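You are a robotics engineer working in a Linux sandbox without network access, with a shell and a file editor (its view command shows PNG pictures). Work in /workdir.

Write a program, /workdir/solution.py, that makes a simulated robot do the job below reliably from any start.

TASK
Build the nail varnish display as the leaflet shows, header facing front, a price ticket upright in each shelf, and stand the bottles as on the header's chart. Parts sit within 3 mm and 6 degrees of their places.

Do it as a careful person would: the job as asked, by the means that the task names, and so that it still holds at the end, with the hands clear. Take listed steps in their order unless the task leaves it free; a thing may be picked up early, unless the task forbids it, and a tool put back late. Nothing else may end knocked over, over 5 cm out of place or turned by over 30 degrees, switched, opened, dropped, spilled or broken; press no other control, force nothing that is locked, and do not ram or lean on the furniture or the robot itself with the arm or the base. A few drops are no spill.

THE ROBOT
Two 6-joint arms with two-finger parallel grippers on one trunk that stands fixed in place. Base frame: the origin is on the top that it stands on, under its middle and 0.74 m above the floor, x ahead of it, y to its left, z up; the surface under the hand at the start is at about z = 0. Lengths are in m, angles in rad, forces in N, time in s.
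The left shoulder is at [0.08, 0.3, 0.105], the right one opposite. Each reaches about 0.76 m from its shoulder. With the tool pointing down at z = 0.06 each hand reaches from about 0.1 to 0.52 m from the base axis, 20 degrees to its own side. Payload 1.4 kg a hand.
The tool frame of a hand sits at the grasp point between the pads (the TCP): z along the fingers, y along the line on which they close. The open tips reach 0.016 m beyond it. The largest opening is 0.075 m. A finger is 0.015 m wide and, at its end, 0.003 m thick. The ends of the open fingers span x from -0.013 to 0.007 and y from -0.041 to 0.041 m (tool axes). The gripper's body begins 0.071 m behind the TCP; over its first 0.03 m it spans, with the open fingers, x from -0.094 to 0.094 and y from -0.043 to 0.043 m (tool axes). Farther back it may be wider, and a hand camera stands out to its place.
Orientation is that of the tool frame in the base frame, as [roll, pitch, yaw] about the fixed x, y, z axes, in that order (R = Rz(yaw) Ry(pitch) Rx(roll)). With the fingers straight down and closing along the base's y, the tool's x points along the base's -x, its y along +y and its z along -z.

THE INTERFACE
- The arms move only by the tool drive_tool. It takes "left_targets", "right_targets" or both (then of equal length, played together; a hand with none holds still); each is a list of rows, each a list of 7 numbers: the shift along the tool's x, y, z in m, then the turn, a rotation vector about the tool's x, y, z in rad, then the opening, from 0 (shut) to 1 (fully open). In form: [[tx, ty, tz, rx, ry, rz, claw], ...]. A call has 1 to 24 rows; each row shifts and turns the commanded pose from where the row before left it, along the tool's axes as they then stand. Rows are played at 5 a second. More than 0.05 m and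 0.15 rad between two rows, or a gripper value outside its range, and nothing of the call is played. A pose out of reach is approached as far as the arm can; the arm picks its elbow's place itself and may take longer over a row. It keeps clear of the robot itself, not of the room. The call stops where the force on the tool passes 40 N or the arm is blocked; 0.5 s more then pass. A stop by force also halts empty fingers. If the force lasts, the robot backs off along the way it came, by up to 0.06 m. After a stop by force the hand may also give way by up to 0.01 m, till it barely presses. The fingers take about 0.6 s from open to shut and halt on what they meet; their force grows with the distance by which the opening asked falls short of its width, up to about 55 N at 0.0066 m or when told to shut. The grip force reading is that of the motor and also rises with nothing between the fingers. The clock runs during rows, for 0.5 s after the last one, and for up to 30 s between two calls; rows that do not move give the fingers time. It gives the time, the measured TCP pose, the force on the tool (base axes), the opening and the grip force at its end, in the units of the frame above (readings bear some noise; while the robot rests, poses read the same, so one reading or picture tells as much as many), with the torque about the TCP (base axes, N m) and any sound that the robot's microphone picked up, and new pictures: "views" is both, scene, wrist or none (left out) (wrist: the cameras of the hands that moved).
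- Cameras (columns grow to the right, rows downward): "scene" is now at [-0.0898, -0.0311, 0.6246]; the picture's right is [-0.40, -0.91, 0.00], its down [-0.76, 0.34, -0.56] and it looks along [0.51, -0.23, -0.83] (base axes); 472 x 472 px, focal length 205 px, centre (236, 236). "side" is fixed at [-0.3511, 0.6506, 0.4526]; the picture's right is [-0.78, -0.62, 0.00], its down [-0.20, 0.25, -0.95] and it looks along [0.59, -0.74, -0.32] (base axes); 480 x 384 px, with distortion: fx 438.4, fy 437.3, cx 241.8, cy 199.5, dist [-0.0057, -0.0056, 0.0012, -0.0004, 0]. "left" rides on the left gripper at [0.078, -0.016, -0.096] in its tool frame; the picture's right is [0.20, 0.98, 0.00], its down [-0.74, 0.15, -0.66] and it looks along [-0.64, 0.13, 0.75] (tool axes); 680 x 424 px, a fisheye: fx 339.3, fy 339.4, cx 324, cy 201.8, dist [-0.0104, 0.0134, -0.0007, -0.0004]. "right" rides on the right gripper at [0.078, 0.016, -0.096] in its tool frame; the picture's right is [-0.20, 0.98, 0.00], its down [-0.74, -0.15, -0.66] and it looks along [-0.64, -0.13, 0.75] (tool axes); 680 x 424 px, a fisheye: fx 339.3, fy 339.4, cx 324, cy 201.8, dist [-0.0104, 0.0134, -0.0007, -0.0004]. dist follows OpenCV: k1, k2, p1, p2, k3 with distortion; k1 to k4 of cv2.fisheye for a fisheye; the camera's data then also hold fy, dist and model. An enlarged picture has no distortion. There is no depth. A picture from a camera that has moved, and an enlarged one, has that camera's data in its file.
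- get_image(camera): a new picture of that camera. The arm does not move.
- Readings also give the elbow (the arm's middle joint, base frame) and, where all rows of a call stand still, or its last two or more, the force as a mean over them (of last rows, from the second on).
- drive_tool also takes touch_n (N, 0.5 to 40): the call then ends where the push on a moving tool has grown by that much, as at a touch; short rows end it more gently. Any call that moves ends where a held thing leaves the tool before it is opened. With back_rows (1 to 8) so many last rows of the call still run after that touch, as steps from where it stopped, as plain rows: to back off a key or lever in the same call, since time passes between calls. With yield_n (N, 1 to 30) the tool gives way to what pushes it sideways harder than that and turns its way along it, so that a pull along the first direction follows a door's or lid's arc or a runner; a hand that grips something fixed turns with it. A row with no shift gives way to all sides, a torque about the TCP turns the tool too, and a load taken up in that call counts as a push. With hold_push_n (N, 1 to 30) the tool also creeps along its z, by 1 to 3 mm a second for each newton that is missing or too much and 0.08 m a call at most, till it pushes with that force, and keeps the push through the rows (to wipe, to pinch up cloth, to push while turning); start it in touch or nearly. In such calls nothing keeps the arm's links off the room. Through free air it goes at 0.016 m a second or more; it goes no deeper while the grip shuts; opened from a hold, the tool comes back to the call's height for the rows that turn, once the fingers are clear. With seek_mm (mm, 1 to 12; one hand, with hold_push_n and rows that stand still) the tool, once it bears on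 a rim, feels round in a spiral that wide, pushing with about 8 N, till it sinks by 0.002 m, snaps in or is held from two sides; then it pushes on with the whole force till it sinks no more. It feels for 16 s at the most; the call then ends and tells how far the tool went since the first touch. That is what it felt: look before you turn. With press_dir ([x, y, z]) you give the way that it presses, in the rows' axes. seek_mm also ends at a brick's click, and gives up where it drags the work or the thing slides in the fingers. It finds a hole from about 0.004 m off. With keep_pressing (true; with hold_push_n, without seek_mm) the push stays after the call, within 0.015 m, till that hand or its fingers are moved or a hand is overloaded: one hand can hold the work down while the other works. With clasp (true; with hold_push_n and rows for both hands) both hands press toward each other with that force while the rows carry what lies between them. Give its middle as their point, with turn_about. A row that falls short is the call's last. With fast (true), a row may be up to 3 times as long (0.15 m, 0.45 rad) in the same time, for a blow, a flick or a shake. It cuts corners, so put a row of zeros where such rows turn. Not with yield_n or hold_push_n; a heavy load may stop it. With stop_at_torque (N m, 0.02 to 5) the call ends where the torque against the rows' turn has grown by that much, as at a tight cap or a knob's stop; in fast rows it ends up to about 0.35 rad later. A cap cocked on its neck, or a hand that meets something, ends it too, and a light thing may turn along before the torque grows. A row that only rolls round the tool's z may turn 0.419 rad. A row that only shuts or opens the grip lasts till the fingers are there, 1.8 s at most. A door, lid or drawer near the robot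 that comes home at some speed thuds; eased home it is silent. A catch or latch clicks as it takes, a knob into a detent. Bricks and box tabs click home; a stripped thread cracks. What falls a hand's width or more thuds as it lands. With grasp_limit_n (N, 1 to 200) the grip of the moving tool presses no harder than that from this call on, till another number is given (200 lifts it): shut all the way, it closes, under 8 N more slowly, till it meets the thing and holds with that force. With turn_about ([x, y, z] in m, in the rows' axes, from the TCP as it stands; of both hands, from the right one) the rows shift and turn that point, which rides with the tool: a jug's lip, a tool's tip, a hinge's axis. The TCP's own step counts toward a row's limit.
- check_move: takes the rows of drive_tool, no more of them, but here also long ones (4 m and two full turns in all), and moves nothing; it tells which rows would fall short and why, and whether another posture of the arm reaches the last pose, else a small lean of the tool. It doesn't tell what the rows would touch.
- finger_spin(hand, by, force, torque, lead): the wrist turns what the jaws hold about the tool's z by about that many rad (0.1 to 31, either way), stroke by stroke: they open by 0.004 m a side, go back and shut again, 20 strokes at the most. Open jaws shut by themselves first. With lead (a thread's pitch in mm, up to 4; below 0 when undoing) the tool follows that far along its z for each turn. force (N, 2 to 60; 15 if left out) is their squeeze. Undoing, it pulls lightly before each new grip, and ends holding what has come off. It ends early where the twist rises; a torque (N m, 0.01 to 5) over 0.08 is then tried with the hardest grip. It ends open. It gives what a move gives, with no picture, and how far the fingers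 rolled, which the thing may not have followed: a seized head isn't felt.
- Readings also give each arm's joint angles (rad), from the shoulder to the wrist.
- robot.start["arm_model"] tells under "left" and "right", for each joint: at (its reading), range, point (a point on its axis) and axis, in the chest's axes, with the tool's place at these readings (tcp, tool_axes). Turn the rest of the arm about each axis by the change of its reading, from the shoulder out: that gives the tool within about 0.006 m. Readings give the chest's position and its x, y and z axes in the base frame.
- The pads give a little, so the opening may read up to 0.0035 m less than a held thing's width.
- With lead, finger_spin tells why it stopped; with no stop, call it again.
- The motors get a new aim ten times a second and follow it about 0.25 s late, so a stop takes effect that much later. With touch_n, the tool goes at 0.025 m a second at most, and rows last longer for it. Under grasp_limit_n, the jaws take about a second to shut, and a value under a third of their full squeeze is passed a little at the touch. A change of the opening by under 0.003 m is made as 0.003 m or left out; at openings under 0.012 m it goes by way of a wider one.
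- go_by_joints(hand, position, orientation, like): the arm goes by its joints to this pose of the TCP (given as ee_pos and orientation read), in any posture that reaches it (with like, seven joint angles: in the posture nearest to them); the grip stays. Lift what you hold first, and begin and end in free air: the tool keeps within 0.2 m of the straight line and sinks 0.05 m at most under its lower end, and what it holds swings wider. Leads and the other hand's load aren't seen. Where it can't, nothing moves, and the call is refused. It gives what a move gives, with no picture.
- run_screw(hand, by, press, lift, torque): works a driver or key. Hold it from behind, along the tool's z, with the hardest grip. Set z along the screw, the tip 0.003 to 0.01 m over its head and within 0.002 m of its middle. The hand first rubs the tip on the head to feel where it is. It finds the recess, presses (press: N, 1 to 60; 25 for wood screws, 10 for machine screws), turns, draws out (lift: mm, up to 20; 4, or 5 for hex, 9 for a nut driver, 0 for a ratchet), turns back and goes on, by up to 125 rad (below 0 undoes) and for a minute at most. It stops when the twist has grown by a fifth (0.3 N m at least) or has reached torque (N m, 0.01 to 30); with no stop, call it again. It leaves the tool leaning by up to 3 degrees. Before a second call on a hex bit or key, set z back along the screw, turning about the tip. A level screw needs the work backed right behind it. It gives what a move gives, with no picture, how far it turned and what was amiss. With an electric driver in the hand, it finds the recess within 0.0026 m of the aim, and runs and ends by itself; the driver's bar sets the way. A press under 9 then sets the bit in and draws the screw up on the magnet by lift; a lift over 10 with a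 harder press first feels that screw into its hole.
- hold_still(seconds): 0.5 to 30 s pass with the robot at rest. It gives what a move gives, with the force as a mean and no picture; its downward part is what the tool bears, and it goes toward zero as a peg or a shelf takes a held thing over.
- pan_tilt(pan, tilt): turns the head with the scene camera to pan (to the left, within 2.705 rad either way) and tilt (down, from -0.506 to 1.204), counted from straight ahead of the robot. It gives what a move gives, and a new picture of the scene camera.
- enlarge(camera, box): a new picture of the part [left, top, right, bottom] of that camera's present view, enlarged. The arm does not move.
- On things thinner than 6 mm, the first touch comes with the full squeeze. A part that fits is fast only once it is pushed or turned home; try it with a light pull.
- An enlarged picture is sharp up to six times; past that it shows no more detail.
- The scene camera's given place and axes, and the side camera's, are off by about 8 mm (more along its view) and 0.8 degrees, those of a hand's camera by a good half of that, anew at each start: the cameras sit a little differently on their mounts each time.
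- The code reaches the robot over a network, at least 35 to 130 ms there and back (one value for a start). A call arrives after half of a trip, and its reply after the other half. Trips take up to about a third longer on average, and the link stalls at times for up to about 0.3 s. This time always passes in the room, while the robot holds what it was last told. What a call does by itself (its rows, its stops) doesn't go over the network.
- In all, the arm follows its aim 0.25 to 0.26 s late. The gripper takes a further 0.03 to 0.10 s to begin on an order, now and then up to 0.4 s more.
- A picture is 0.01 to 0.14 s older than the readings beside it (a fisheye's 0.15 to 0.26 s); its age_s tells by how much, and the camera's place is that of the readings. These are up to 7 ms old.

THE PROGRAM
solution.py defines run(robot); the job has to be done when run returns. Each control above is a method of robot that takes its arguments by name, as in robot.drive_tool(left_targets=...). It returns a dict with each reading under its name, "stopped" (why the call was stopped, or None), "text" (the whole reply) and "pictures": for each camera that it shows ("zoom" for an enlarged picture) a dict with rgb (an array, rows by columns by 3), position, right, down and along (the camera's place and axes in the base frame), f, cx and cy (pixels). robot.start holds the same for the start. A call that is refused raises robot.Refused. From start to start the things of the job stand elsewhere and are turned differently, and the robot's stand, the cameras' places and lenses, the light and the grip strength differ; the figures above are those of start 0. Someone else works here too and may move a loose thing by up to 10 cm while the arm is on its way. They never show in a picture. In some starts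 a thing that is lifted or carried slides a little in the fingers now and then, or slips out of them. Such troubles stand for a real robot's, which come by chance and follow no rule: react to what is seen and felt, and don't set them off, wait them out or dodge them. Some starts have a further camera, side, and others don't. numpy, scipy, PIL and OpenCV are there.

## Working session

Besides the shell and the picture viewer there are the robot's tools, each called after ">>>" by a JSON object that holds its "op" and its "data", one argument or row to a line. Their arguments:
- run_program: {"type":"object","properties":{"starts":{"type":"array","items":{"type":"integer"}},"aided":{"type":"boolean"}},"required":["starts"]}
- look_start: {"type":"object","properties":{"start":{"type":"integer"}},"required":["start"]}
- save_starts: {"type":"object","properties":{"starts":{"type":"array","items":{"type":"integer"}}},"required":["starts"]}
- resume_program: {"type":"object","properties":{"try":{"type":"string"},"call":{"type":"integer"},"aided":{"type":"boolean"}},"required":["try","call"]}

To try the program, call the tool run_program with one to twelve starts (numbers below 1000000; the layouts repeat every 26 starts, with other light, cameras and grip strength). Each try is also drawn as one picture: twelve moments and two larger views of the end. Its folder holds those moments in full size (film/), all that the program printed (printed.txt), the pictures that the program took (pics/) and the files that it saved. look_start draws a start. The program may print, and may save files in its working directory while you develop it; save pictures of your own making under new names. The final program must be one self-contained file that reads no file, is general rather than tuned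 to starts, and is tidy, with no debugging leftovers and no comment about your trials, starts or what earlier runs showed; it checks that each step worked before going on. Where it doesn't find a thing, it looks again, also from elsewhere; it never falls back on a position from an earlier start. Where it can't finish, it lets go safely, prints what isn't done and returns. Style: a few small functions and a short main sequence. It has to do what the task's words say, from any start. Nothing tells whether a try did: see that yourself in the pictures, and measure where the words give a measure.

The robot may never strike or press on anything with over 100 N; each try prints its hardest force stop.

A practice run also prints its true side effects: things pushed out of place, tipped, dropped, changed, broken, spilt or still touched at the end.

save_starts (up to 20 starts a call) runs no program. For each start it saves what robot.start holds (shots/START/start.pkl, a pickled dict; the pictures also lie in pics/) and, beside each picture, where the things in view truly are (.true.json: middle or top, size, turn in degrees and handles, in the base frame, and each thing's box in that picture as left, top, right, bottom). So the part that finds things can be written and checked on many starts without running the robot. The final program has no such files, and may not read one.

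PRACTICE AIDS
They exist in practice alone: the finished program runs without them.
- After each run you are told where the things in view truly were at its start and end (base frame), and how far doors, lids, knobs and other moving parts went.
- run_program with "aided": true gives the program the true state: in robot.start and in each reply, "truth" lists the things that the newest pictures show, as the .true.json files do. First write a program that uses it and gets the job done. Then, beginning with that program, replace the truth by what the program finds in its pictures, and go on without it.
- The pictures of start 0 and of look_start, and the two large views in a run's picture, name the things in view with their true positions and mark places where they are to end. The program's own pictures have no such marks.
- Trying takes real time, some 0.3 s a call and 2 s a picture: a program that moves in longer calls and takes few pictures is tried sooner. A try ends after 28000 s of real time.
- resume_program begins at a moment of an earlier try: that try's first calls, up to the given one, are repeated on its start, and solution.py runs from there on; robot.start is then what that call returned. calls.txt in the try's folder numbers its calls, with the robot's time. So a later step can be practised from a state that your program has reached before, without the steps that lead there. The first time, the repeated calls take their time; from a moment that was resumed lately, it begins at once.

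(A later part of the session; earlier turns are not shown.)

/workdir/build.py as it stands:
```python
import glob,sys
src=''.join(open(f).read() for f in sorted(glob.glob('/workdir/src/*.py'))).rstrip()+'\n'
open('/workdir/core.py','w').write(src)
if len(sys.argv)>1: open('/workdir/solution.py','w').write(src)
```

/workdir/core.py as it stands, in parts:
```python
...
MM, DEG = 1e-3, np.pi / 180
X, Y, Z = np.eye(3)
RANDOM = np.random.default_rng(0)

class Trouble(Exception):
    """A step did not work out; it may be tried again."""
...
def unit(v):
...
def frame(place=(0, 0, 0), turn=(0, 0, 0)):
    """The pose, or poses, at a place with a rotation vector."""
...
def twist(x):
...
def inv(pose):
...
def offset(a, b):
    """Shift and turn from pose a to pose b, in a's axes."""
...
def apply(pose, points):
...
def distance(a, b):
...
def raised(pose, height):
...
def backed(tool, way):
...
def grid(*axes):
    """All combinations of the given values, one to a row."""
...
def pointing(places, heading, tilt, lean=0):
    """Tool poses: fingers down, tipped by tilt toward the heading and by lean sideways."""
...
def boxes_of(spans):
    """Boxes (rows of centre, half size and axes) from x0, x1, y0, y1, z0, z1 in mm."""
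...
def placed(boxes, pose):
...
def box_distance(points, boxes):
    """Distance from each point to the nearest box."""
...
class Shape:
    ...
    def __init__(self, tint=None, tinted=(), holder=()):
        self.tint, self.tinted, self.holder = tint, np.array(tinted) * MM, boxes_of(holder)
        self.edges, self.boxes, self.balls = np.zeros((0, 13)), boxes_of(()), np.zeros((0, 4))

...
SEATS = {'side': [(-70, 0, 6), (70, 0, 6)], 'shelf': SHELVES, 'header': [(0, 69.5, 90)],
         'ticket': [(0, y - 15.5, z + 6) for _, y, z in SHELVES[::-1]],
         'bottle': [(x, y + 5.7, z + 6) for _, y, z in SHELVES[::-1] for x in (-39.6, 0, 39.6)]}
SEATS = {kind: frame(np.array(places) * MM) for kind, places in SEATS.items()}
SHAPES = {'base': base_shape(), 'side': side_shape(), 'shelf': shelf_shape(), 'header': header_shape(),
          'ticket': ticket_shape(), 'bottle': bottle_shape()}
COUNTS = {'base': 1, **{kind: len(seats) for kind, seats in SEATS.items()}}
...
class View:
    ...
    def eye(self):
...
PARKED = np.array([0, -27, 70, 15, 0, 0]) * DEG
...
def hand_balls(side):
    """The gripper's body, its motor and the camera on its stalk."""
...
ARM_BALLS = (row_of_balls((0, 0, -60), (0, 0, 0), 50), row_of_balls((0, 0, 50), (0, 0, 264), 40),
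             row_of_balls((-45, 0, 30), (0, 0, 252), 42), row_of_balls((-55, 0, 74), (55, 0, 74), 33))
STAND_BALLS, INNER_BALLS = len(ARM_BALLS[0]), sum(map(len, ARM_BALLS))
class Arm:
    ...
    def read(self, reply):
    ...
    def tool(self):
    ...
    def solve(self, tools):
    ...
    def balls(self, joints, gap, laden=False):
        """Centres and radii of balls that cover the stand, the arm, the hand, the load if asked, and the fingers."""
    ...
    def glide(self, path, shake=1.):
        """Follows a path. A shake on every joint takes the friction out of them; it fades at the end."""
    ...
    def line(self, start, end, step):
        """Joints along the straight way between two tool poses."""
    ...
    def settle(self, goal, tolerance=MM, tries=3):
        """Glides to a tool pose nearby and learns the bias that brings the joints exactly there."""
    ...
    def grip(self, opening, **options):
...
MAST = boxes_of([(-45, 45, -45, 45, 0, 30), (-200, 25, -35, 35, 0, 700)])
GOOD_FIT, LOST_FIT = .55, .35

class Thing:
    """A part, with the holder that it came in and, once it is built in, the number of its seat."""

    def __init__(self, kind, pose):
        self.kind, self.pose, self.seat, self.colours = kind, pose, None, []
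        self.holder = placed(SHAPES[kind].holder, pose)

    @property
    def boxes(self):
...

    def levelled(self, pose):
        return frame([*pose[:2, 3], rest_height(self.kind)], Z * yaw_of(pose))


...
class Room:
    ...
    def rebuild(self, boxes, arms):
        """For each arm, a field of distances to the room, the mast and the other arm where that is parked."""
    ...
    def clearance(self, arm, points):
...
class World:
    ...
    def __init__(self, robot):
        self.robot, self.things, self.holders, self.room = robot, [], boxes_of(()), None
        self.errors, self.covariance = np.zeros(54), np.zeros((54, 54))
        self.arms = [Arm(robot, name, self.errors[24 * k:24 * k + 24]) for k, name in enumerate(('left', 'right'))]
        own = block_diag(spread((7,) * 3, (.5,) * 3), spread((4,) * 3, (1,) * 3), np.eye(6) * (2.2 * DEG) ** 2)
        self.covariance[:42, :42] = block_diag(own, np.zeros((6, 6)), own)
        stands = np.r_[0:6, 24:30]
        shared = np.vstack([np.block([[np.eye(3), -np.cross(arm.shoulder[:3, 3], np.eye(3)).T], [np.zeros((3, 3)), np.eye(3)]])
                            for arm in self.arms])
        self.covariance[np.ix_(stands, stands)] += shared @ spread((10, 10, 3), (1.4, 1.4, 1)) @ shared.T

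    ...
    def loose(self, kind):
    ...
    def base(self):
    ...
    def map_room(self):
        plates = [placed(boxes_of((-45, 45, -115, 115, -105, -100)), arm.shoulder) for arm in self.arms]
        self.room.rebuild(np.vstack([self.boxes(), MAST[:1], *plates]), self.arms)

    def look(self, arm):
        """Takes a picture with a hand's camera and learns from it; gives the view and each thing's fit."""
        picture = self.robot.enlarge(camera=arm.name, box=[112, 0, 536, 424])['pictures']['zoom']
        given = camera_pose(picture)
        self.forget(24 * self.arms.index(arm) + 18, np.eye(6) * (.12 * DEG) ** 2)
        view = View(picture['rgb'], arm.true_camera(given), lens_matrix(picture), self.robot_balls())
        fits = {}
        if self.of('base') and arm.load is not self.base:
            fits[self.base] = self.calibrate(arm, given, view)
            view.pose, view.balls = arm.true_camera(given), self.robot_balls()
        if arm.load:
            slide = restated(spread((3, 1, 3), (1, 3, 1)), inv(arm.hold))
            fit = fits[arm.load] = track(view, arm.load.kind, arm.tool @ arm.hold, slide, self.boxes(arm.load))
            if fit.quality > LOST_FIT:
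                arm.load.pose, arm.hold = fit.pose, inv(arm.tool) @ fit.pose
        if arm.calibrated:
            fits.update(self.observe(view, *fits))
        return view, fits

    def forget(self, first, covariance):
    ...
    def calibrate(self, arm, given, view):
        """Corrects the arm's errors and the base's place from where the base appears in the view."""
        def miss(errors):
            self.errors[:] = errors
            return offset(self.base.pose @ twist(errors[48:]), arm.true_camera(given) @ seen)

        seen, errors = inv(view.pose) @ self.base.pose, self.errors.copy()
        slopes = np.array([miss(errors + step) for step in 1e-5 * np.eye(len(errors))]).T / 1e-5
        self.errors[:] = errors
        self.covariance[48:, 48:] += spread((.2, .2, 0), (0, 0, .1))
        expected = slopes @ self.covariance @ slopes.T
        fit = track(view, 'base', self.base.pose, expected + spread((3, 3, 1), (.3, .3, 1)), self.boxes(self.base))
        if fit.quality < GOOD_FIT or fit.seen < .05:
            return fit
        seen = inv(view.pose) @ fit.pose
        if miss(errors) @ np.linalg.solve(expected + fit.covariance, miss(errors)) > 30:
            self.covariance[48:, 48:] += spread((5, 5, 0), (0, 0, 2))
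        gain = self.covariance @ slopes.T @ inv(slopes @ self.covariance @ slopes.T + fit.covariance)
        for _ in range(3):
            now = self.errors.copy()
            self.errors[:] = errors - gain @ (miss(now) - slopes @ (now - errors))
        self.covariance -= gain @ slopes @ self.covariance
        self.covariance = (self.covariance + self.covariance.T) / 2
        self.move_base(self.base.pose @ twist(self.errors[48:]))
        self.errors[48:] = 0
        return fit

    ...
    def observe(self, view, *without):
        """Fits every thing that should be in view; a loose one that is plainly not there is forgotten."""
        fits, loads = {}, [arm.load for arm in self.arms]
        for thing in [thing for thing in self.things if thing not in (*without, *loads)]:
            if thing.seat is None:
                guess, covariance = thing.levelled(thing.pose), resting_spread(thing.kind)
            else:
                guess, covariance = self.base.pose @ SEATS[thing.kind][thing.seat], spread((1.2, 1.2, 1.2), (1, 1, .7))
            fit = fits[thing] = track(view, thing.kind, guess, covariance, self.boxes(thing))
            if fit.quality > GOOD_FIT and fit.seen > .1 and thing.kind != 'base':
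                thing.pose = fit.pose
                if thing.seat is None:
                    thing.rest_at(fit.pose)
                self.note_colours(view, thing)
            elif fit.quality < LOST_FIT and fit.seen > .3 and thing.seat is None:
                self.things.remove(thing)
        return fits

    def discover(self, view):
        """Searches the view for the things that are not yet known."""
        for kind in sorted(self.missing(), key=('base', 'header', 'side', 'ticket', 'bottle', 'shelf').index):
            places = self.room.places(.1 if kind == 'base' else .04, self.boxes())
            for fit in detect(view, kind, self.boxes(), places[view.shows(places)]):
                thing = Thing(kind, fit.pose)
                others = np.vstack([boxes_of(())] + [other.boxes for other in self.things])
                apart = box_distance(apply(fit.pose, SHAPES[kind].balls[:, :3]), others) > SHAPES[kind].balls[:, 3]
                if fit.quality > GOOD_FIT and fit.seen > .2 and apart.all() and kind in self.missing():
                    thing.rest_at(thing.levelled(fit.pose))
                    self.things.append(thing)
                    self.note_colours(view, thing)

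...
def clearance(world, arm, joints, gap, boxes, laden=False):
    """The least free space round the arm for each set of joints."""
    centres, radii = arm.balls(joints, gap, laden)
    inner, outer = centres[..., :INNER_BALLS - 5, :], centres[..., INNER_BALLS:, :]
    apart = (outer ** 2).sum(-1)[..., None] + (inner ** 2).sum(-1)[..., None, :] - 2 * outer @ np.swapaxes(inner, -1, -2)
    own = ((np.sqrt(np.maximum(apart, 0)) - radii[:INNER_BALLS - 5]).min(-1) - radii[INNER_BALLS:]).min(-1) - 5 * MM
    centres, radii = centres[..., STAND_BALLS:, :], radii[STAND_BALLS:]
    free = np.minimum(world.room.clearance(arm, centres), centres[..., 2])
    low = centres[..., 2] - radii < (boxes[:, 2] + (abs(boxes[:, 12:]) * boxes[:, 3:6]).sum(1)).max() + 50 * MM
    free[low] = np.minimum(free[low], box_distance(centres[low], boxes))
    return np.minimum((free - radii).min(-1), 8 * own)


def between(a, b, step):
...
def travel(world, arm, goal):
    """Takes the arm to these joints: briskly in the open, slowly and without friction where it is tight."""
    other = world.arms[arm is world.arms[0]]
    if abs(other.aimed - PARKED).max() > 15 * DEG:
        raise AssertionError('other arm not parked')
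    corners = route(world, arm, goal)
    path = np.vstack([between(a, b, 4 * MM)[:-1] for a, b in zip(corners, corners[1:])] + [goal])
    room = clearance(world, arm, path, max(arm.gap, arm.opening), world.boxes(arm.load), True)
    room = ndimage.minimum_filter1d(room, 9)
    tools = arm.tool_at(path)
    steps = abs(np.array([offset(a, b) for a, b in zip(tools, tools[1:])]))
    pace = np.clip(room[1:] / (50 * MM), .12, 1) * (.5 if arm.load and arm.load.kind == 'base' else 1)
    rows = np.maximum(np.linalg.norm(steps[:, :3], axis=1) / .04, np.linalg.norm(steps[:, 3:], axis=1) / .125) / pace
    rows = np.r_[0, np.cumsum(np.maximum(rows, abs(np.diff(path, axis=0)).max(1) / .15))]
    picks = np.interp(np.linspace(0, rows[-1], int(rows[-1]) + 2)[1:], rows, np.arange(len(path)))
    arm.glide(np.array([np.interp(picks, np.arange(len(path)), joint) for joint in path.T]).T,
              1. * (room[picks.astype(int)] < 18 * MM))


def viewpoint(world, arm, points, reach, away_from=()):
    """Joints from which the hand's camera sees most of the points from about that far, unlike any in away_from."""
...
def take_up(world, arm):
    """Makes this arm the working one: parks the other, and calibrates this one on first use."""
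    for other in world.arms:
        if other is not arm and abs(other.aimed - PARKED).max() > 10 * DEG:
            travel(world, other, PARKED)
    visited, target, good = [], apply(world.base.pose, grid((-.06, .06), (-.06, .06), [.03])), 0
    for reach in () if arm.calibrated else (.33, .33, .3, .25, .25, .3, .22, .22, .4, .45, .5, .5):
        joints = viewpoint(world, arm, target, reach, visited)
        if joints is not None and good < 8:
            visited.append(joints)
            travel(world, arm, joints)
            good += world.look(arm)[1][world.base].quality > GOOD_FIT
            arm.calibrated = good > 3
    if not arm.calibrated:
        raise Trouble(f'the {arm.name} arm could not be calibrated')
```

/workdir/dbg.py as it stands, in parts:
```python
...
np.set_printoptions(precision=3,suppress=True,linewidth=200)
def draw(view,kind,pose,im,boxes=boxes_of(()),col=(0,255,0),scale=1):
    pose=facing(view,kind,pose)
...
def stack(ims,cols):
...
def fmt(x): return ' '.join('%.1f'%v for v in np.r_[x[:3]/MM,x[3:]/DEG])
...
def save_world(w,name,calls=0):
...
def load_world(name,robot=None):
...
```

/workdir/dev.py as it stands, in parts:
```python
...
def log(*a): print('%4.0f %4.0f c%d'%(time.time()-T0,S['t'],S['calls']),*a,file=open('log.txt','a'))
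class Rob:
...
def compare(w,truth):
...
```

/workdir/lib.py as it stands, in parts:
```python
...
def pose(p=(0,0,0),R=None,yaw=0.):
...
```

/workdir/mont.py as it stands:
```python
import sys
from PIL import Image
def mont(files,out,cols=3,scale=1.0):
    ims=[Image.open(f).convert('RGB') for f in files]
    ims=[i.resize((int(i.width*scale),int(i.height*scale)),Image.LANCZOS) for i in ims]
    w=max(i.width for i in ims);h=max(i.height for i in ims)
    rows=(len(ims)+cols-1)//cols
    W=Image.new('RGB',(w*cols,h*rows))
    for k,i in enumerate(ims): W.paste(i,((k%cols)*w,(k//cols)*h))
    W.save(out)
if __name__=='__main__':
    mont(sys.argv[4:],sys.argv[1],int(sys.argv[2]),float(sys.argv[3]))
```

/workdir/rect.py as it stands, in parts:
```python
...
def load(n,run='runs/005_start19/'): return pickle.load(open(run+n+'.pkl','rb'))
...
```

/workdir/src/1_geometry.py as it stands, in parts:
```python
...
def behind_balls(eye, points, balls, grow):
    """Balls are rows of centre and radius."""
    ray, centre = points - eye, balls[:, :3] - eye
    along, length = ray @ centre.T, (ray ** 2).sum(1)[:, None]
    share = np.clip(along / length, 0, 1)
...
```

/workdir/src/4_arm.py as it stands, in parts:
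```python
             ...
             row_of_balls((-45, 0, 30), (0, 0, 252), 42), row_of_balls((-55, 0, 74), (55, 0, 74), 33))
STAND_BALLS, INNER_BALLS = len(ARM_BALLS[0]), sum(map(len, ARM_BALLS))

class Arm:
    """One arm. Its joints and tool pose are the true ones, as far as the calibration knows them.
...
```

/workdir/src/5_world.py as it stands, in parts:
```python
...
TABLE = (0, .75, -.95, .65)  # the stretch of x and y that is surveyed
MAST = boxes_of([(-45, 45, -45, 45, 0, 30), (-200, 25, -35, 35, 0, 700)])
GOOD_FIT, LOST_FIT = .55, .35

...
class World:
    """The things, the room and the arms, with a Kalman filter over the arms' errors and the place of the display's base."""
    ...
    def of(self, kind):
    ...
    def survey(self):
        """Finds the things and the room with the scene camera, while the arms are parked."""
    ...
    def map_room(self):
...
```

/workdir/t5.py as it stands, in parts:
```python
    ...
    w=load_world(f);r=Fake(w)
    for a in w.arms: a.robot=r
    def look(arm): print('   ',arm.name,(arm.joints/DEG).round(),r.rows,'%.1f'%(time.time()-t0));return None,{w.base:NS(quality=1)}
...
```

```bash
cd /workdir; python3 - <<'EOF'
p='src/6_planner.py';s=open(p).read()
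s=s.replace('''    other = world.arms[arm is world.arms[0]]
    if abs(other.aimed - PARKED).max() > 15 * DEG:
        raise AssertionError('other arm not parked')
''','''    for other in world.arms:
        if other is not arm and goal is not PARKED and abs(other.aimed - PARKED).max() > 12 * DEG:
            travel(world, other, PARKED)
''')
s+='''# ---------------------------------------------------------------- grasps

def pinches(pads, headings, tilts, width, slack, cost=0):
    """Rows of pad point, heading, tilt, the part's width there, the fingers' opening and a cost."""
    return [(*np.multiply(pad, MM), heading * DEG, tilt * DEG, width * MM, (width + 2 * slack) * MM, cost)
            for pad in pads for heading in headings for tilt in tilts]


class Grasps:
    """The ways to hold a kind of part, how deep its seat is, and the turns that it may take at either end."""

    def __init__(self, kind, rows, depth, back, leans=(0,), yaws=(0,)):
        rows, shape = np.array(rows), SHAPES[kind]
        tools = backed(pointing(rows[:, :3], rows[:, 3], rows[:, 4]), 8 * MM)
        hand = np.vstack([hand_balls(1), hand_balls(-1)])
        fits = (box_distance(apply(tools, hand[:, :3]), shape.boxes) > hand[:, 3] + 2 * MM).all(1)
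        middle = np.average(shape.boxes[:, :2], 0, shape.boxes[:, 3:6].prod(1))
        costs = rows[:, 7] + np.linalg.norm(rows[:, :2] - middle, axis=1) / .08 + .3 * rows[:, 4] ** 2
        self.tools, self.widths, self.openings, self.costs = tools[fits], rows[fits, 5], rows[fits, 6], costs[fits]
        leans, yaws = grid(leans, yaws).T[..., None] * DEG
        self.turns, self.turn_costs = frame(turn=Z * yaws) @ frame(turn=X * leans), (leans / (6 * DEG)) ** 2
        self.depth, self.back = depth * MM, back * MM


GRASPS = {
    'base': Grasps('base', pinches(grid((-70, 70), (-20, 0, 20), [20]), (90, -90), (0, 15, 30), 14.4, 10), 10, 35),
    'side': Grasps('side', pinches([(0, -5, 36), (0, 22, 56), (0, 45, 64)], (90, -90), range(-20, 70, 10), 5, 10), 18, 45),
    'shelf': Grasps('shelf', pinches(grid((-40, -20, 0, 20, 40), [0], [12]), (0, 180), (-10, 0, 10), 43, 7)
                    + pinches(grid((-40, -20, 0, 20, 40), [0], [15]), (0, 180), (-25, 20, 30, 40), 43, 7, .1)
                    + pinches([(0, 5.7, 19)], (90, -90), (15, 25, 35, 42), 58, 7, 2), 11, 28),
    'header': Grasps('header', pinches(grid((-68, -45, -22, 0, 22, 45, 68), [0], (55, 75, 95, 115)), (0, 180),
                                       range(-30, 110, 15), 3, 10), 28, 40, (-3, 0, 3)),
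    'ticket': Grasps('ticket', pinches(grid((-10, 0, 10), [0], [26]), (0, 180), range(-30, 60, 15), 2, 7), 10, 25,
                     (-9, -4, 0, 4, 9)),
    'bottle': Grasps('bottle', pinches([(0, 0, 52)], [0], (0, 15, 25, 35, 42, 48), 14.4, 8), 10, 32, yaws=range(0, 360, 15))}


def stations(arm, kind, tools):
    """Joints at a grasp, before it, and lifted from it."""
    grasps = GRASPS[kind]
    return arm.solve(np.stack([tools, backed(tools, grasps.back), raised(tools, grasps.depth + 10 * MM)]))


def options(world, arm, kind, pose, fixed, movable, wanted=True):
    """For each grasp of a part at this pose, its lowest cost and the part's pose for that; clearing the way costs 10."""
    grasps = GRASPS[kind]
    poses = pose @ grasps.turns
    joints = stations(arm, kind, poses[:, None] @ grasps.tools)
    leeway = arm.leeway(joints).min(0)
    able = (leeway > 2 * DEG) & wanted
    costs, gaps = np.full(able.shape, np.inf), np.broadcast_to(grasps.openings, able.shape)[able]
    if able.any():
        room, spare = (clearance(world, arm, joints[:, able], gaps, boxes).min(0) for boxes in (fixed, movable))
        tight = np.where(spare > 3 * MM, 3 * MM / np.maximum(np.minimum(room, spare), MM), 10 + 3 * MM / np.maximum(room, MM))
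        costs[able] = np.where(room > 1.5 * MM, tight + 3 * DEG / leeway[able], np.inf)
    costs += grasps.turn_costs + grasps.costs / 2
    return costs.min(0), poses[costs.argmin(0)]


class Move:
    """One arm's way to take a thing to a target with one grasp; the cost is infinite where there is none."""

    def __init__(self, world, arm, thing, target):
        self.arm, self.thing, self.target = arm, thing, target
        movable = [other for other in world.loose('bottle') + world.loose('shelf') if other is not thing]
        boxes = world.boxes(thing, *movable), np.vstack([MAST] + [other.boxes for other in movable])
        placing, ends = options(world, arm, thing.kind, target, *boxes)
        picking, starts = options(world, arm, thing.kind, thing.pose, *boxes, placing < np.inf)
        self.grasp = np.argmin(picking + placing)
        self.cost = (picking + placing)[self.grasp] + .5 * (abs(arm.aimed - PARKED).max() < 12 * DEG)
        self.start, self.end = starts[self.grasp], ends[self.grasp]


def best_move(world, things, target):
    return min((Move(world, arm, thing, target) for arm in world.arms for thing in things), key=lambda move: move.cost)


'''
s=s.replace("low = centres[..., 2] - radii < (boxes[:, 2] + (abs(boxes[:, 12:]) * boxes[:, 3:6]).sum(1)).max() + 50 * MM","low = centres[..., 2] - radii < (boxes[:, 2] + (abs(boxes[:, 12:]) * boxes[:, 3:6]).sum(1)).max(initial=0) + 50 * MM")
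s=s.replace("np.vstack([MAST] + [other.boxes for other in movable])","np.vstack([NO_BOXES] + [other.boxes for other in movable])")
open(p,'w').write(s)

p='src/1_geometry.py';s=open(p).read()
s=s.replace("RANDOM = ","NO_BOXES = np.zeros((0, 15))\nRANDOM = ")
open(p,'w').write(s)
p='src/2_parts.py';s=open(p).read()
s=s.replace("boxes_of(()), np.zeros((0, 4))","NO_BOXES, np.zeros((0, 4))")
open(p,'w').write(s)

p='src/5_world.py';s=open(p).read()
s=s.replace("GOOD_FIT, LOST_FIT = .55, .35","GOOD_FIT, LOST_FIT = .5, .33")
s=s.replace('''        self.holder = placed(SHAPES[kind].holder, pose)

''','''        self.holder, self.first_seen_from, self.sure = NO_BOXES, eye, False

''').replace("def __init__(self, kind, pose):\n        self.kind, self.pose, self.seat","def __init__(self, kind, pose, eye):\n        self.kind, self.pose, self.seat")
s=s.replace('''    def levelled(self, pose):''','''    def sighted(self, view):
        """A find is sure once it has been seen again from another direction."""
        self.sure |= unit(view.eye - self.pose[:3, 3]) @ unit(self.first_seen_from - self.pose[:3, 3]) < np.cos(15 * DEG)

    def levelled(self, pose):''')
s=s.replace("robot, [], boxes_of(()), None","robot, [], NO_BOXES, None")
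s=s.replace('''        stands = np.r_[0:6, 24:30]''','''        self.holders = np.vstack([placed(boxes_of((-45, 45, -115, 115, -105, -99)), arm.shoulder) for arm in self.arms])
        stands = np.r_[0:6, 24:30]''').replace("self.robot, self.things, self.holders, self.room = robot, [], NO_BOXES, None","self.robot, self.things, self.room = robot, [], None")
s=s.replace('''        plates = [placed(boxes_of((-45, 45, -115, 115, -105, -100)), arm.shoulder) for arm in self.arms]
        self.room.rebuild(np.vstack([self.boxes(), MAST[:1], *plates]), self.arms)
''','''        self.room.rebuild(np.vstack([self.boxes(), MAST[:1]]), self.arms)
''')
s=s.replace('''            if fit.quality > GOOD_FIT and fit.seen > .1 and thing.kind != 'base':
                thing.pose = fit.pose
''','''            if fit.quality > GOOD_FIT and fit.seen > .1 and thing.kind != 'base':
                thing.pose = fit.pose
                thing.sighted(view)
''')
s=s.replace('''        seen = inv(view.pose) @ fit.pose
        if miss''','''        seen, self.base.sure = inv(view.pose) @ fit.pose, True
        if miss''')
s=s.replace("thing = Thing(kind, fit.pose)","thing = Thing(kind, fit.pose, view.eye)").replace("np.vstack([boxes_of(())] + [other.boxes","np.vstack([NO_BOXES] + [other.boxes")
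s=s.replace("fit.seen > .2 and apart.all()","fit.seen > .3 and apart.all()")
s=s.replace('''            fits.update(self.observe(view, *fits))
''','''            fits.update(self.observe(view, *fits))
            self.discover(view)
''')
open(p,'w').write(s)
EOF
sed -i 's/boxes=boxes_of(())/boxes=NO_BOXES/' dbg.py
cat > src/7_skills.py <<'EOF'
# ---------------------------------------------------------------- handling

def pick(world, move):
    """Looks at the thing from just before the grasp, takes it and lifts it clear of its holder."""
    arm, thing, grasps = move.arm, move.thing, GRASPS[move.thing.kind]
    planned, grasp = thing.pose, inv(thing.pose) @ move.start @ grasps.tools[move.grasp]
    arm.grip(grasps.openings[move.grasp])
    travel(world, arm, arm.solve(backed(planned @ grasp, grasps.back)))
    fit = world.look(arm)[1].get(thing)
    if thing not in world.things or fit.quality < LOST_FIT or distance(thing.pose, planned) > 12 * MM:
        raise Trouble(f'the {thing.kind} is not where it was')
    goal = thing.pose @ grasp
    arm.settle(backed(goal, grasps.back * .8), 2.5 * MM)
    arm.settle(goal, 1.5 * MM)
    arm.grip(0)
    if abs(arm.gap - grasps.widths[move.grasp] + MM) > 4 * MM:
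        arm.grip(grasps.openings[move.grasp])
        arm.glide(arm.line(goal, backed(goal, grasps.back), 5 * MM))
        raise Trouble(f'the fingers missed the {thing.kind}')
    world.holders, thing.holder = np.vstack([world.holders, thing.holder]), NO_BOXES
    arm.load, arm.hold = thing, inv(grasps.tools[move.grasp])
    arm.glide(arm.line(arm.tool, raised(goal, grasps.depth + 10 * MM), 5 * MM))
    world.look(arm)


def seat_pose(world, kind, number):
    """Where a seat is, judged from the parts that form it."""
    seat = SEATS[kind][number]
    hosts = [thing for thing in world.things if thing.seat is not None and thing.kind == HOSTS[kind]]
    hosts = [host for host in hosts if host.kind == 'side' or abs(SEATS['shelf'][host.seat][1, 3] - seat[1, 3]) < 20 * MM]
    shifts = [offset(world.base.pose @ seat, host.pose @ inv(SEATS[host.kind][host.seat]) @ seat) for host in hosts]
    return world.base.pose @ seat @ twist(np.mean(shifts or [np.zeros(6)], 0) * [1, 1, 1, 0, 0, 1])


HOSTS = {'side': 'base', 'shelf': 'side', 'header': 'side', 'ticket': 'shelf', 'bottle': 'shelf'}


def sink(arm, goal, height):
    """Aims the tool at a height over the goal and tells how far above that it stays."""
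    arm.glide([*arm.line(raised(goal, arm.tool[2, 3] - goal[2, 3]), raised(goal, height), 2 * MM)])
    return arm.tool[2, 3] - goal[2, 3] - height


def insert(world, move, number):
    arm, thing, grasps = move.arm, move.thing, GRASPS[move.thing.kind]
    turn = inv(move.target) @ move.end

    def goal():
        return seat_pose(world, thing.kind, number) @ turn @ inv(arm.hold)

    travel(world, arm, arm.solve(raised(goal(), grasps.depth + 10 * MM)))
    for _ in range(2):
        world.look(arm)
        arm.settle(raised(goal(), grasps.depth + 4 * MM), .7 * MM)
    world.look(arm)
    for k in range(4):
        short = sink(arm, goal(), grasps.depth - 8 * MM)
        print('entry', short)
        if short < 4 * MM:
            break
        world.look(arm)
        arm.settle(raised(goal(), grasps.depth + 3 * MM), .7 * MM)
    print('home', sink(arm, goal(), -4 * MM))
    world.look(arm)
    release(arm, grasps.openings[move.grasp], grasps.back)
    thing.seat = number
    world.look(arm)


def release(arm, opening, back):
    arm.load = None
    arm.grip(opening)
    arm.glide(arm.line(arm.tool, backed(arm.tool, back), 5 * MM))


EOF
cat > src/8_job.py <<'EOF'
# ---------------------------------------------------------------- the job

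def fold(arm):
    """Lifts an arm from where it starts and folds it away."""
    start = arm.aimed
    lifted = start + np.array([0, -15, 10, 5, 0, 0]) * DEG
    corners = [start, lifted, np.r_[start[0], PARKED[1:]], PARKED]
    arm.glide(np.vstack([between(a, b, 22 * MM)[1:] for a, b in zip(corners, corners[1:])]), 0)


def calibrate(world, arm):
    """Has an arm look at the base from many sides, before it is first used."""
    visited, target, good = [], apply(world.base.pose, grid((-.06, .06), (-.06, .06), [.03])), 0
    for reach in () if arm.calibrated else (.33, .33, .3, .25, .25, .3, .22, .22, .4, .45, .5, .5):
        joints = viewpoint(world, arm, target, reach, visited) if good < 8 else None
        if joints is not None:
            visited.append(joints)
            travel(world, arm, joints)
            good += world.look(arm)[1][world.base].quality > GOOD_FIT
            arm.calibrated = good > 3
    if not arm.calibrated:
        raise Trouble(f'the {arm.name} arm could not be calibrated')


EOF
python3 build.py; sed -i 's/take_up/calibrate/' t5.py solution.py; sed -i 's/    for a in w.arms: a.robot=r$/    for a in w.arms: a.robot=r;a.play([a.aimed]*0+list(between(a.aimed,PARKED,.01)))/' t5.py; python3 t5.py runs/012_start{19,22}/w0.pkl;python3 -c "
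from core import *
print({k:len(g.tools) for k,g in GRASPS.items()})"
```

```text
the right arm could not be calibrated
the left arm could not be calibrated
the right arm could not be calibrated
the left arm could not be calibrated
{'base': 36, 'side': 44, 'shelf': 78, 'header': 284, 'ticket': 36, 'bottle': 6}
```

```bash
cd /workdir; cat > t6.py <<'EOF'
from dbg import *
w=load_world('runs/012_start19/w0.pkl');a=w.arms[1]
for q in (PARKED,np.array([0,.44,1.33,1.38,0,0]),np.array([0,-20,70,80,0,0])*DEG):
    c,r=a.balls(q,.075);print(a.leeway(q),clearance(w,a,q[None],.075,w.boxes()))
    d=np.linalg.norm(c[INNER_BALLS:,None]-c[:INNER_BALLS-5],axis=-1)-r[INNER_BALLS:,None]-r[:INNER_BALLS-5];print(d.min(),np.unravel_index(d.argmin(),d.shape),INNER_BALLS,[len(b) for b in ARM_BALLS])
    print((w.room.clearance(a,c)-r)[:20],(box_distance(c,w.boxes())-r)[:20])
EOF
python3 t6.py
```

```text
0.26425013666453234 [0.02]
0.047734469876786166 (np.int64(22), np.int64(10)) 16 [2, 5, 5, 4]
[-0.038 -0.011  0.02   0.045  0.085  0.105  0.105  0.103  0.103  0.103  0.103  0.109  0.124  0.129  0.134  0.138  0.137  0.156  0.174  0.183] [0.049 0.06  0.095 0.143 0.194 0.245 0.297 0.349 0.367 0.393 0.424 0.459 0.55  0.518 0.487 0.456 0.604 0.602 0.6   0.599]
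0.15600000000000014 [-0.037]
0.01973957698338622 (np.int64(22), np.int64(10)) 16 [2, 5, 5, 4]
[-0.038 -0.011  0.043  0.079  0.123  0.13   0.136  0.143  0.134  0.114  0.065  0.009 -0.037 -0.     0.037  0.073  0.015  0.001  0.001  0.015] [0.049 0.06  0.07  0.103 0.146 0.193 0.243 0.285 0.273 0.267 0.269 0.26  0.208 0.208 0.208 0.201 0.136 0.135 0.135 0.135]
0.13973659840453645 [0.023]
0.019093124881956726 (np.int64(22), np.int64(10)) 16 [2, 5, 5, 4]
[-0.038 -0.011  0.023  0.049  0.091  0.105  0.105  0.103  0.103  0.104  0.113  0.12   0.152  0.148  0.14   0.135  0.141  0.16   0.146  0.129] [0.049 0.06  0.093 0.14  0.19  0.241 0.293 0.344 0.361 0.386 0.416 0.45  0.454 0.427 0.398 0.37  0.401 0.399 0.399 0.399]
```

```bash
cd /workdir; python3 t3.py runs/012_start{19,3}/w0.pkl
```

```text
(no output)
```

View /workdir/pics/m1.png

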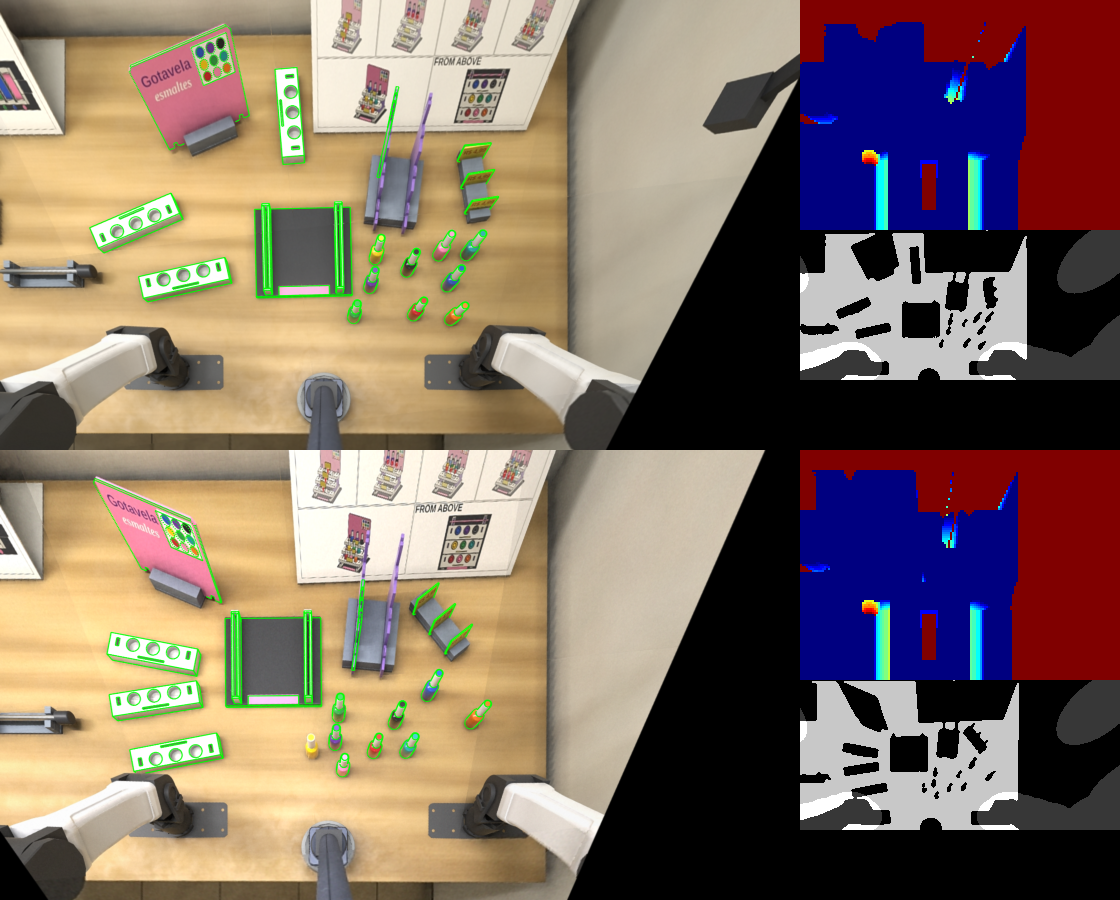

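```bash
cd /workdir; python3 - <<'EOF'
p='src/5_world.py';s=open(p).read()
s=s.replace('''        self.room.rebuild(np.vstack([self.boxes(), MAST[:1]]), self.arms)
''','''        self.room.rebuild(np.vstack([self.boxes(), ROBOT_FOOT]), self.arms)
''')
s=s.replace("MAST = boxes_of([(-45, 45, -45, 45, 0, 30), (-200, 25, -35, 35, 0, 700)])","MAST = boxes_of([(-45, 45, -45, 45, 0, 30), (-200, 25, -35, 35, 0, 700)])\nROBOT_FOOT = boxes_of([(0, 60, -430, 430, 0, 30), (0, 100, 175, 425, 0, 5), (0, 100, -425, -175, 0, 5)])")
s=s.replace('''        self.holders = np.vstack([placed(boxes_of((-45, 45, -115, 115, -105, -99)), arm.shoulder) for arm in self.arms])
''','').replace("self.robot, self.things, self.room = robot, [], None","self.robot, self.things, self.holders, self.room = robot, [], ROBOT_FOOT[1:], None")
s=s.replace("self.room.rebuild(np.vstack([self.boxes(), ROBOT_FOOT]), self.arms)","self.room.rebuild(np.vstack([self.boxes(), ROBOT_FOOT[:1]]), self.arms)")
open(p,'w').write(s)
p='src/4_arm.py';s=open(p).read()
s=s.replace("STAND_BALLS, INNER_BALLS = len(ARM_BALLS[0]),","STAND_BALLS, INNER_BALLS = len(ARM_BALLS[0]) + 1,")
open(p,'w').write(s)
EOF
python3 build.py
cat >> dev.py <<'EOF'
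import builtins
core.print=lambda *a: log('PRINT',*a)
def hook(name):
    f=getattr(core,name)
    def g(*a,**k):
        t=time.time();r=f(*a,**k)
        if time.time()-t>3 and name in('route','best_move'): log(name,'took %.0f'%(time.time()-t))
        return r
    setattr(core,name,g);globals()[name]=g
for n in ('route','best_move'): hook(n)
_settle=Arm.settle
def settle(a,goal,*x,**k):
    c=S['calls'];_settle(a,goal,*x,**k);log('  settle',S['calls']-c,fmt(offset(goal,a.tool)))
Arm.settle=settle
def checkpoint(w): save_world(w,'w%d.pkl'%S['calls']);log('CHECKPOINT')
def begin(robot):
    r=Rob(robot)
    if 'arm_model' in robot.start and robot.start['time_s']<.1: return World(r),True
    name=open('/workdir/resume.txt').read().strip();S['calls']=int(name.split('/w')[-1][:-4]);return load_world('/workdir/'+name,r),False
EOF
cat > solution.py <<'EOF'
import sys;sys.path.insert(0,'/workdir')
from dev import *
def run(robot):
    w,fresh=begin(robot);tr=robot.start.get('truth',[])
    if fresh:
        for a in w.arms: fold(a)
        w.survey();compare(w,tr);pickle.dump(tr,open('truth.pkl','wb'));checkpoint(w)
        for a in w.arms[::-1]:
            calibrate(w,a);w.map_room()
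            log(a.name,fmt(a.errors[:6]),'|',fmt(a.errors[6:12]),'|',a.errors[12:18]/DEG,a.errors[18:]/DEG)
            compare(w,tr)
    for kind in ('side',):
        for n in range(COUNTS[kind]):
            if any(t.seat==n for t in w.of(kind)): continue
            checkpoint(w)
            m=best_move(w,w.loose(kind),w.base.pose@SEATS[kind][n]);log('MOVE',kind,n,m.arm.name,'%.2f'%m.cost,fmt(offset(np.eye(4),GRASPS[kind].tools[m.grasp])))
            if m.cost>10: return
            pick(w,m);insert(w,m,n)
    checkpoint(w)
EOF
```

```text
(no output)
```

>>> {"op": "run_program", "data": {
  "starts": [19],
  "aided": true
}}

```text
start 19: the program crashed; ended at 68 s after 35 calls; force stops 0; side effects: none; picture: runs/013_start19/film.png
truly, at the start (base frame, m): black display base middle [0.298, 0.041, 0.013], turned -89.0 degrees; purple stepped side middle [0.415, -0.108, 0.062], turned -97.0 degrees; purple stepped side middle [0.408, -0.164, 0.062], turned -97.0 degrees; white shelf bar middle [0.241, 0.273, 0.008], turned -78.0 degrees; white shelf bar middle [0.353, 0.37, 0.008], turned 113.0 degrees; white shelf bar middle [0.565, 0.067, 0.008], turned -175.0 degrees; pink header card middle [0.536, 0.228, 0.074], turned -67.0 degrees; yellow price ticket middle [0.375, -0.302, 0.023], turned -81.0 degrees; yellow price ticket middle [0.425, -0.294, 0.023], turned -81.0 degrees; yellow price ticket middle [0.474, -0.287, 0.023], turned -81.0 degrees; red nail varnish middle [0.173, -0.178, 0.033], turned -64.0 degrees; pink nail varnish middle [0.292, -0.228, 0.033], turned -80.0 degrees; orange nail varnish middle [0.164, -0.251, 0.033], turned -85.0 degrees; yellow nail varnish middle [0.285, -0.102, 0.033], turned -81.0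 degrees; green nail varnish middle [0.168, -0.06, 0.033], turned -128.0 degrees; teal nail varnish middle [0.292, -0.283, 0.033], turned 45.0 degrees
truly, at the end (base frame, m): black display base middle [0.298, 0.041, 0.013], turned -89.0 degrees; purple stepped side middle [0.415, -0.108, 0.062], turned -97.0 degrees; purple stepped side middle [0.408, -0.164, 0.062], turned -97.0 degrees; white shelf bar middle [0.241, 0.273, 0.008], turned -78.0 degrees; white shelf bar middle [0.353, 0.37, 0.008], turned 113.0 degrees; white shelf bar middle [0.565, 0.067, 0.008], turned -175.0 degrees; pink header card middle [0.536, 0.228, 0.074], turned -67.0 degrees; yellow price ticket middle [0.425, -0.294, 0.023], turned -81.0 degrees; yellow price ticket middle [0.474, -0.287, 0.023], turned -81.0 degrees; red nail varnish middle [0.173, -0.178, 0.033], turned -64.0 degrees; pink nail varnish middle [0.292, -0.228, 0.033], turned -80.0 degrees; orange nail varnish middle [0.164, -0.251, 0.033], turned -85.0 degrees; yellow nail varnish middle [0.285, -0.102, 0.033], turned -81.0 degrees; green nail varnish middle [0.168, -0.06, 0.033], turned -128.0 degrees; teal nail varnish middle [0.292, -0.283, 0.033], turned 45.0 degrees; blue nail varnish middle [0.231, -0.245, 0.033], turned -107.0 degrees
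Traceback (most recent call last):
  File "solution.py", line 9, in run
    calibrate(w,a);w.map_room()
    ~~~~~~~~~^^^^^
  File "/workdir/core.py", line 1170, in calibrate
    raise Trouble(f'the {arm.name} arm could not be calibrated')
core.Trouble: the right arm could not be calibrated
```

```bash
cd /workdir; cut -c1-260 runs/013_*/log.txt
```

```text
  19   13 c13 survey missing ['side']
  19   13 c13 err ba(-5,2) si(100,-13) si(107,43) sh(-5,2) sh(-5,1) sh(-7,2) he(-6,1) ti(-3,2) ti(-3,1) ti(-5,3) bo(-4,2) bo(-4,2) bo(-4,1) bo(-4,2) bo(-4,3) bo(-3,1)
  19   13 c13 CHECKPOINT
  28   31 c16 look 002 right  
  32   39 c19 look 003 right  
  35   44 c21 look 004 right  
  37   47 c23 look 005 right  
  39   50 c25 look 006 right  
  42   54 c27 look 007 right  
  45   57 c29 look 008 right  
  47   59 c31 look 009 right  
  51   64 c33 look 010 right  
  53   68 c35 look 011 right  
```

```bash
cd /workdir; python3 mont.py pics/m1.png 4 0.6 runs/013_*/looks/00[2-9].jpg; python3 -c "
import pickle
d=pickle.load(open('runs/013_start19/looks/002.pkl','rb'));print(d['pose'],d['focal'],d['centre'],d['fits'],d['tool'])"
```

```text
[[ 0.82804823  0.20226065  0.52290224  0.1534    ]
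 [ 0.36428756 -0.90305475 -0.22756689  0.0547    ]
 [ 0.42618153  0.37892314 -0.82145393  0.3952    ]
 [ 0.          0.          0.          1.        ]] 386.7 [339.4 317. ] [('base', array([[ 0.02221528,  0.99975321,  0.        ,  0.29259749],
       [-0.99975321,  0.02221528,  0.        ,  0.04298432],
       [ 0.        ,  0.        ,  1.        ,  0.        ],
       [ 0.        ,  0.        ,  0.        ,  1.        ]]), 0, None, False)] [[-0.65386434  0.70972835  0.26219667  0.2187    ]
 [ 0.73922     0.52537443  0.42134962  0.0292    ]
 [ 0.16129234  0.46932651 -0.868169    0.2911    ]
 [ 0.          0.          0.          1.        ]]
```

View /workdir/pics/m1.png

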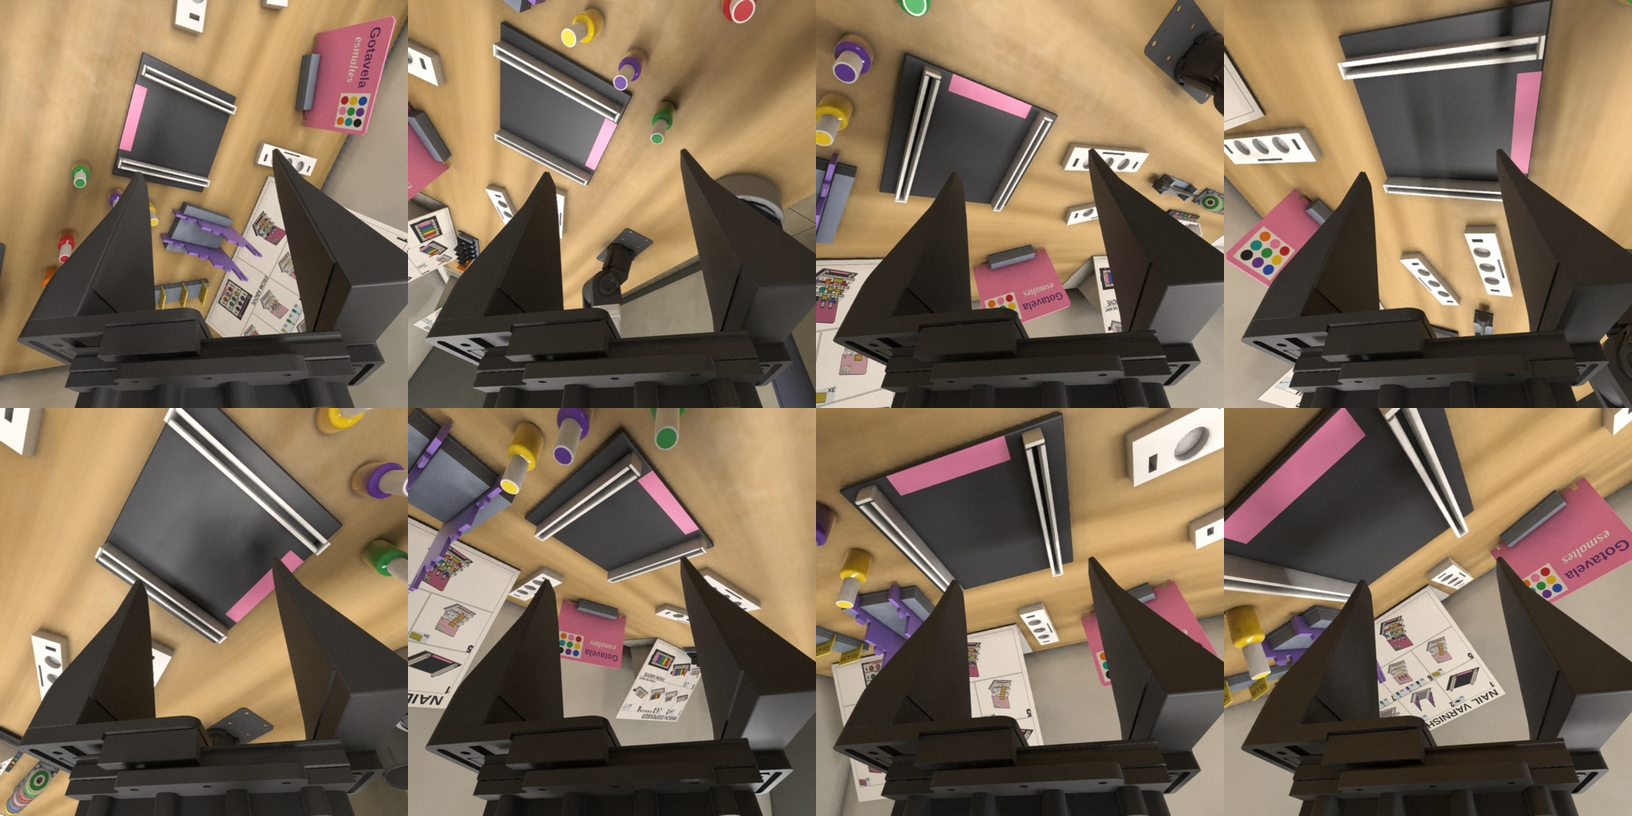

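```bash
cd /workdir; python3 - <<'EOF'
p='src/1_geometry.py';s=open(p).read()
s=s.replace('''    """Balls are rows of centre and radius."""
''','''    """Balls are rows of centre and radius; those round the eye itself hide nothing."""
    balls = balls[np.linalg.norm(balls[:, :3] - eye, axis=1) > balls[:, 3] + 10 * MM]
''')
open(p,'w').write(s)
EOF
python3 build.py
```

```text
(no output)
```

>>> {"op": "run_program", "data": {
  "starts": [19],
  "aided": true
}}

```text
start 19: the program crashed; ended at 166 s after 64 calls; force stops 0; side effects: display side is still touched; picture: runs/014_start19/film.png
truly, at the start (base frame, m): black display base middle [0.298, 0.041, 0.013], turned -89.0 degrees; purple stepped side middle [0.415, -0.108, 0.062], turned -97.0 degrees; purple stepped side middle [0.408, -0.164, 0.062], turned -97.0 degrees; white shelf bar middle [0.241, 0.273, 0.008], turned -78.0 degrees; white shelf bar middle [0.353, 0.37, 0.008], turned 113.0 degrees; white shelf bar middle [0.565, 0.067, 0.008], turned -175.0 degrees; pink header card middle [0.536, 0.228, 0.074], turned -67.0 degrees; yellow price ticket middle [0.375, -0.302, 0.023], turned -81.0 degrees; yellow price ticket middle [0.425, -0.294, 0.023], turned -81.0 degrees; yellow price ticket middle [0.474, -0.287, 0.023], turned -81.0 degrees; red nail varnish middle [0.173, -0.178, 0.033], turned -64.0 degrees; pink nail varnish middle [0.292, -0.228, 0.033], turned -80.0 degrees; orange nail varnish middle [0.164, -0.251, 0.033], turned -85.0 degrees; yellow nail varnish middle [0.285, -0.102, 0.033], turned -81.0 degrees; green nail varnish middle [0.168, -0.06, 0.033], turned -128.0 degrees; teal nail varnish middle [0.292, -0.283, 0.033], turned 45.0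 degrees
truly, at the end (base frame, m): black display base middle [0.298, 0.041, 0.013], turned -89.0 degrees; purple stepped side middle [0.405, -0.123, 0.062], turned -91.0 degrees; purple stepped side middle [0.416, -0.18, 0.084], turned -91.0 degrees; white shelf bar middle [0.241, 0.273, 0.008], turned -78.0 degrees; white shelf bar middle [0.353, 0.37, 0.008], turned 113.0 degrees; white shelf bar middle [0.565, 0.067, 0.008], turned -175.0 degrees; pink header card middle [0.536, 0.228, 0.074], turned -67.0 degrees; yellow price ticket middle [0.375, -0.302, 0.023], turned -81.0 degrees; yellow price ticket middle [0.425, -0.294, 0.023], turned -81.0 degrees; yellow price ticket middle [0.474, -0.287, 0.023], turned -81.0 degrees; red nail varnish middle [0.173, -0.178, 0.033], turned -64.0 degrees; pink nail varnish middle [0.292, -0.228, 0.033], turned -80.0 degrees; orange nail varnish middle [0.164, -0.251, 0.033], turned -85.0 degrees; yellow nail varnish middle [0.285, -0.102, 0.033], turned -81.0 degrees; green nail varnish middle [0.168, -0.06, 0.033], turned -128.0 degrees; teal nail varnish middle [0.292, -0.283, 0.033], turned 45.0 degrees
Traceback (most recent call last):
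  File "solution.py", line 18, in run
    pick(w,m);insert(w,m,n)
              ~~~~~~^^^^^^^
  File "/workdir/core.py", line 1125, in insert
    travel(world, arm, arm.solve(raised(goal(), grasps.depth + 10 * MM)))
    ~~~~~~^^^^^^^^^^^^^^^^^^^^^^^^^^^^^^^^^^^^^^^^^^^^^^^^^^^^^^^^^^^^^^^
  File "/workdir/core.py", line 966, in travel
    corners = route(world, arm, goal)
  File "/workdir/dev.py", line 50, in g
    t=time.time();r=f(*a,**k)
                    ~^^^^^^^^
  File "/workdir/core.py", line 958, in route
    raise Trouble(f'no free way for the {arm.name} arm')
core.Trouble: no free way for the right arm
```

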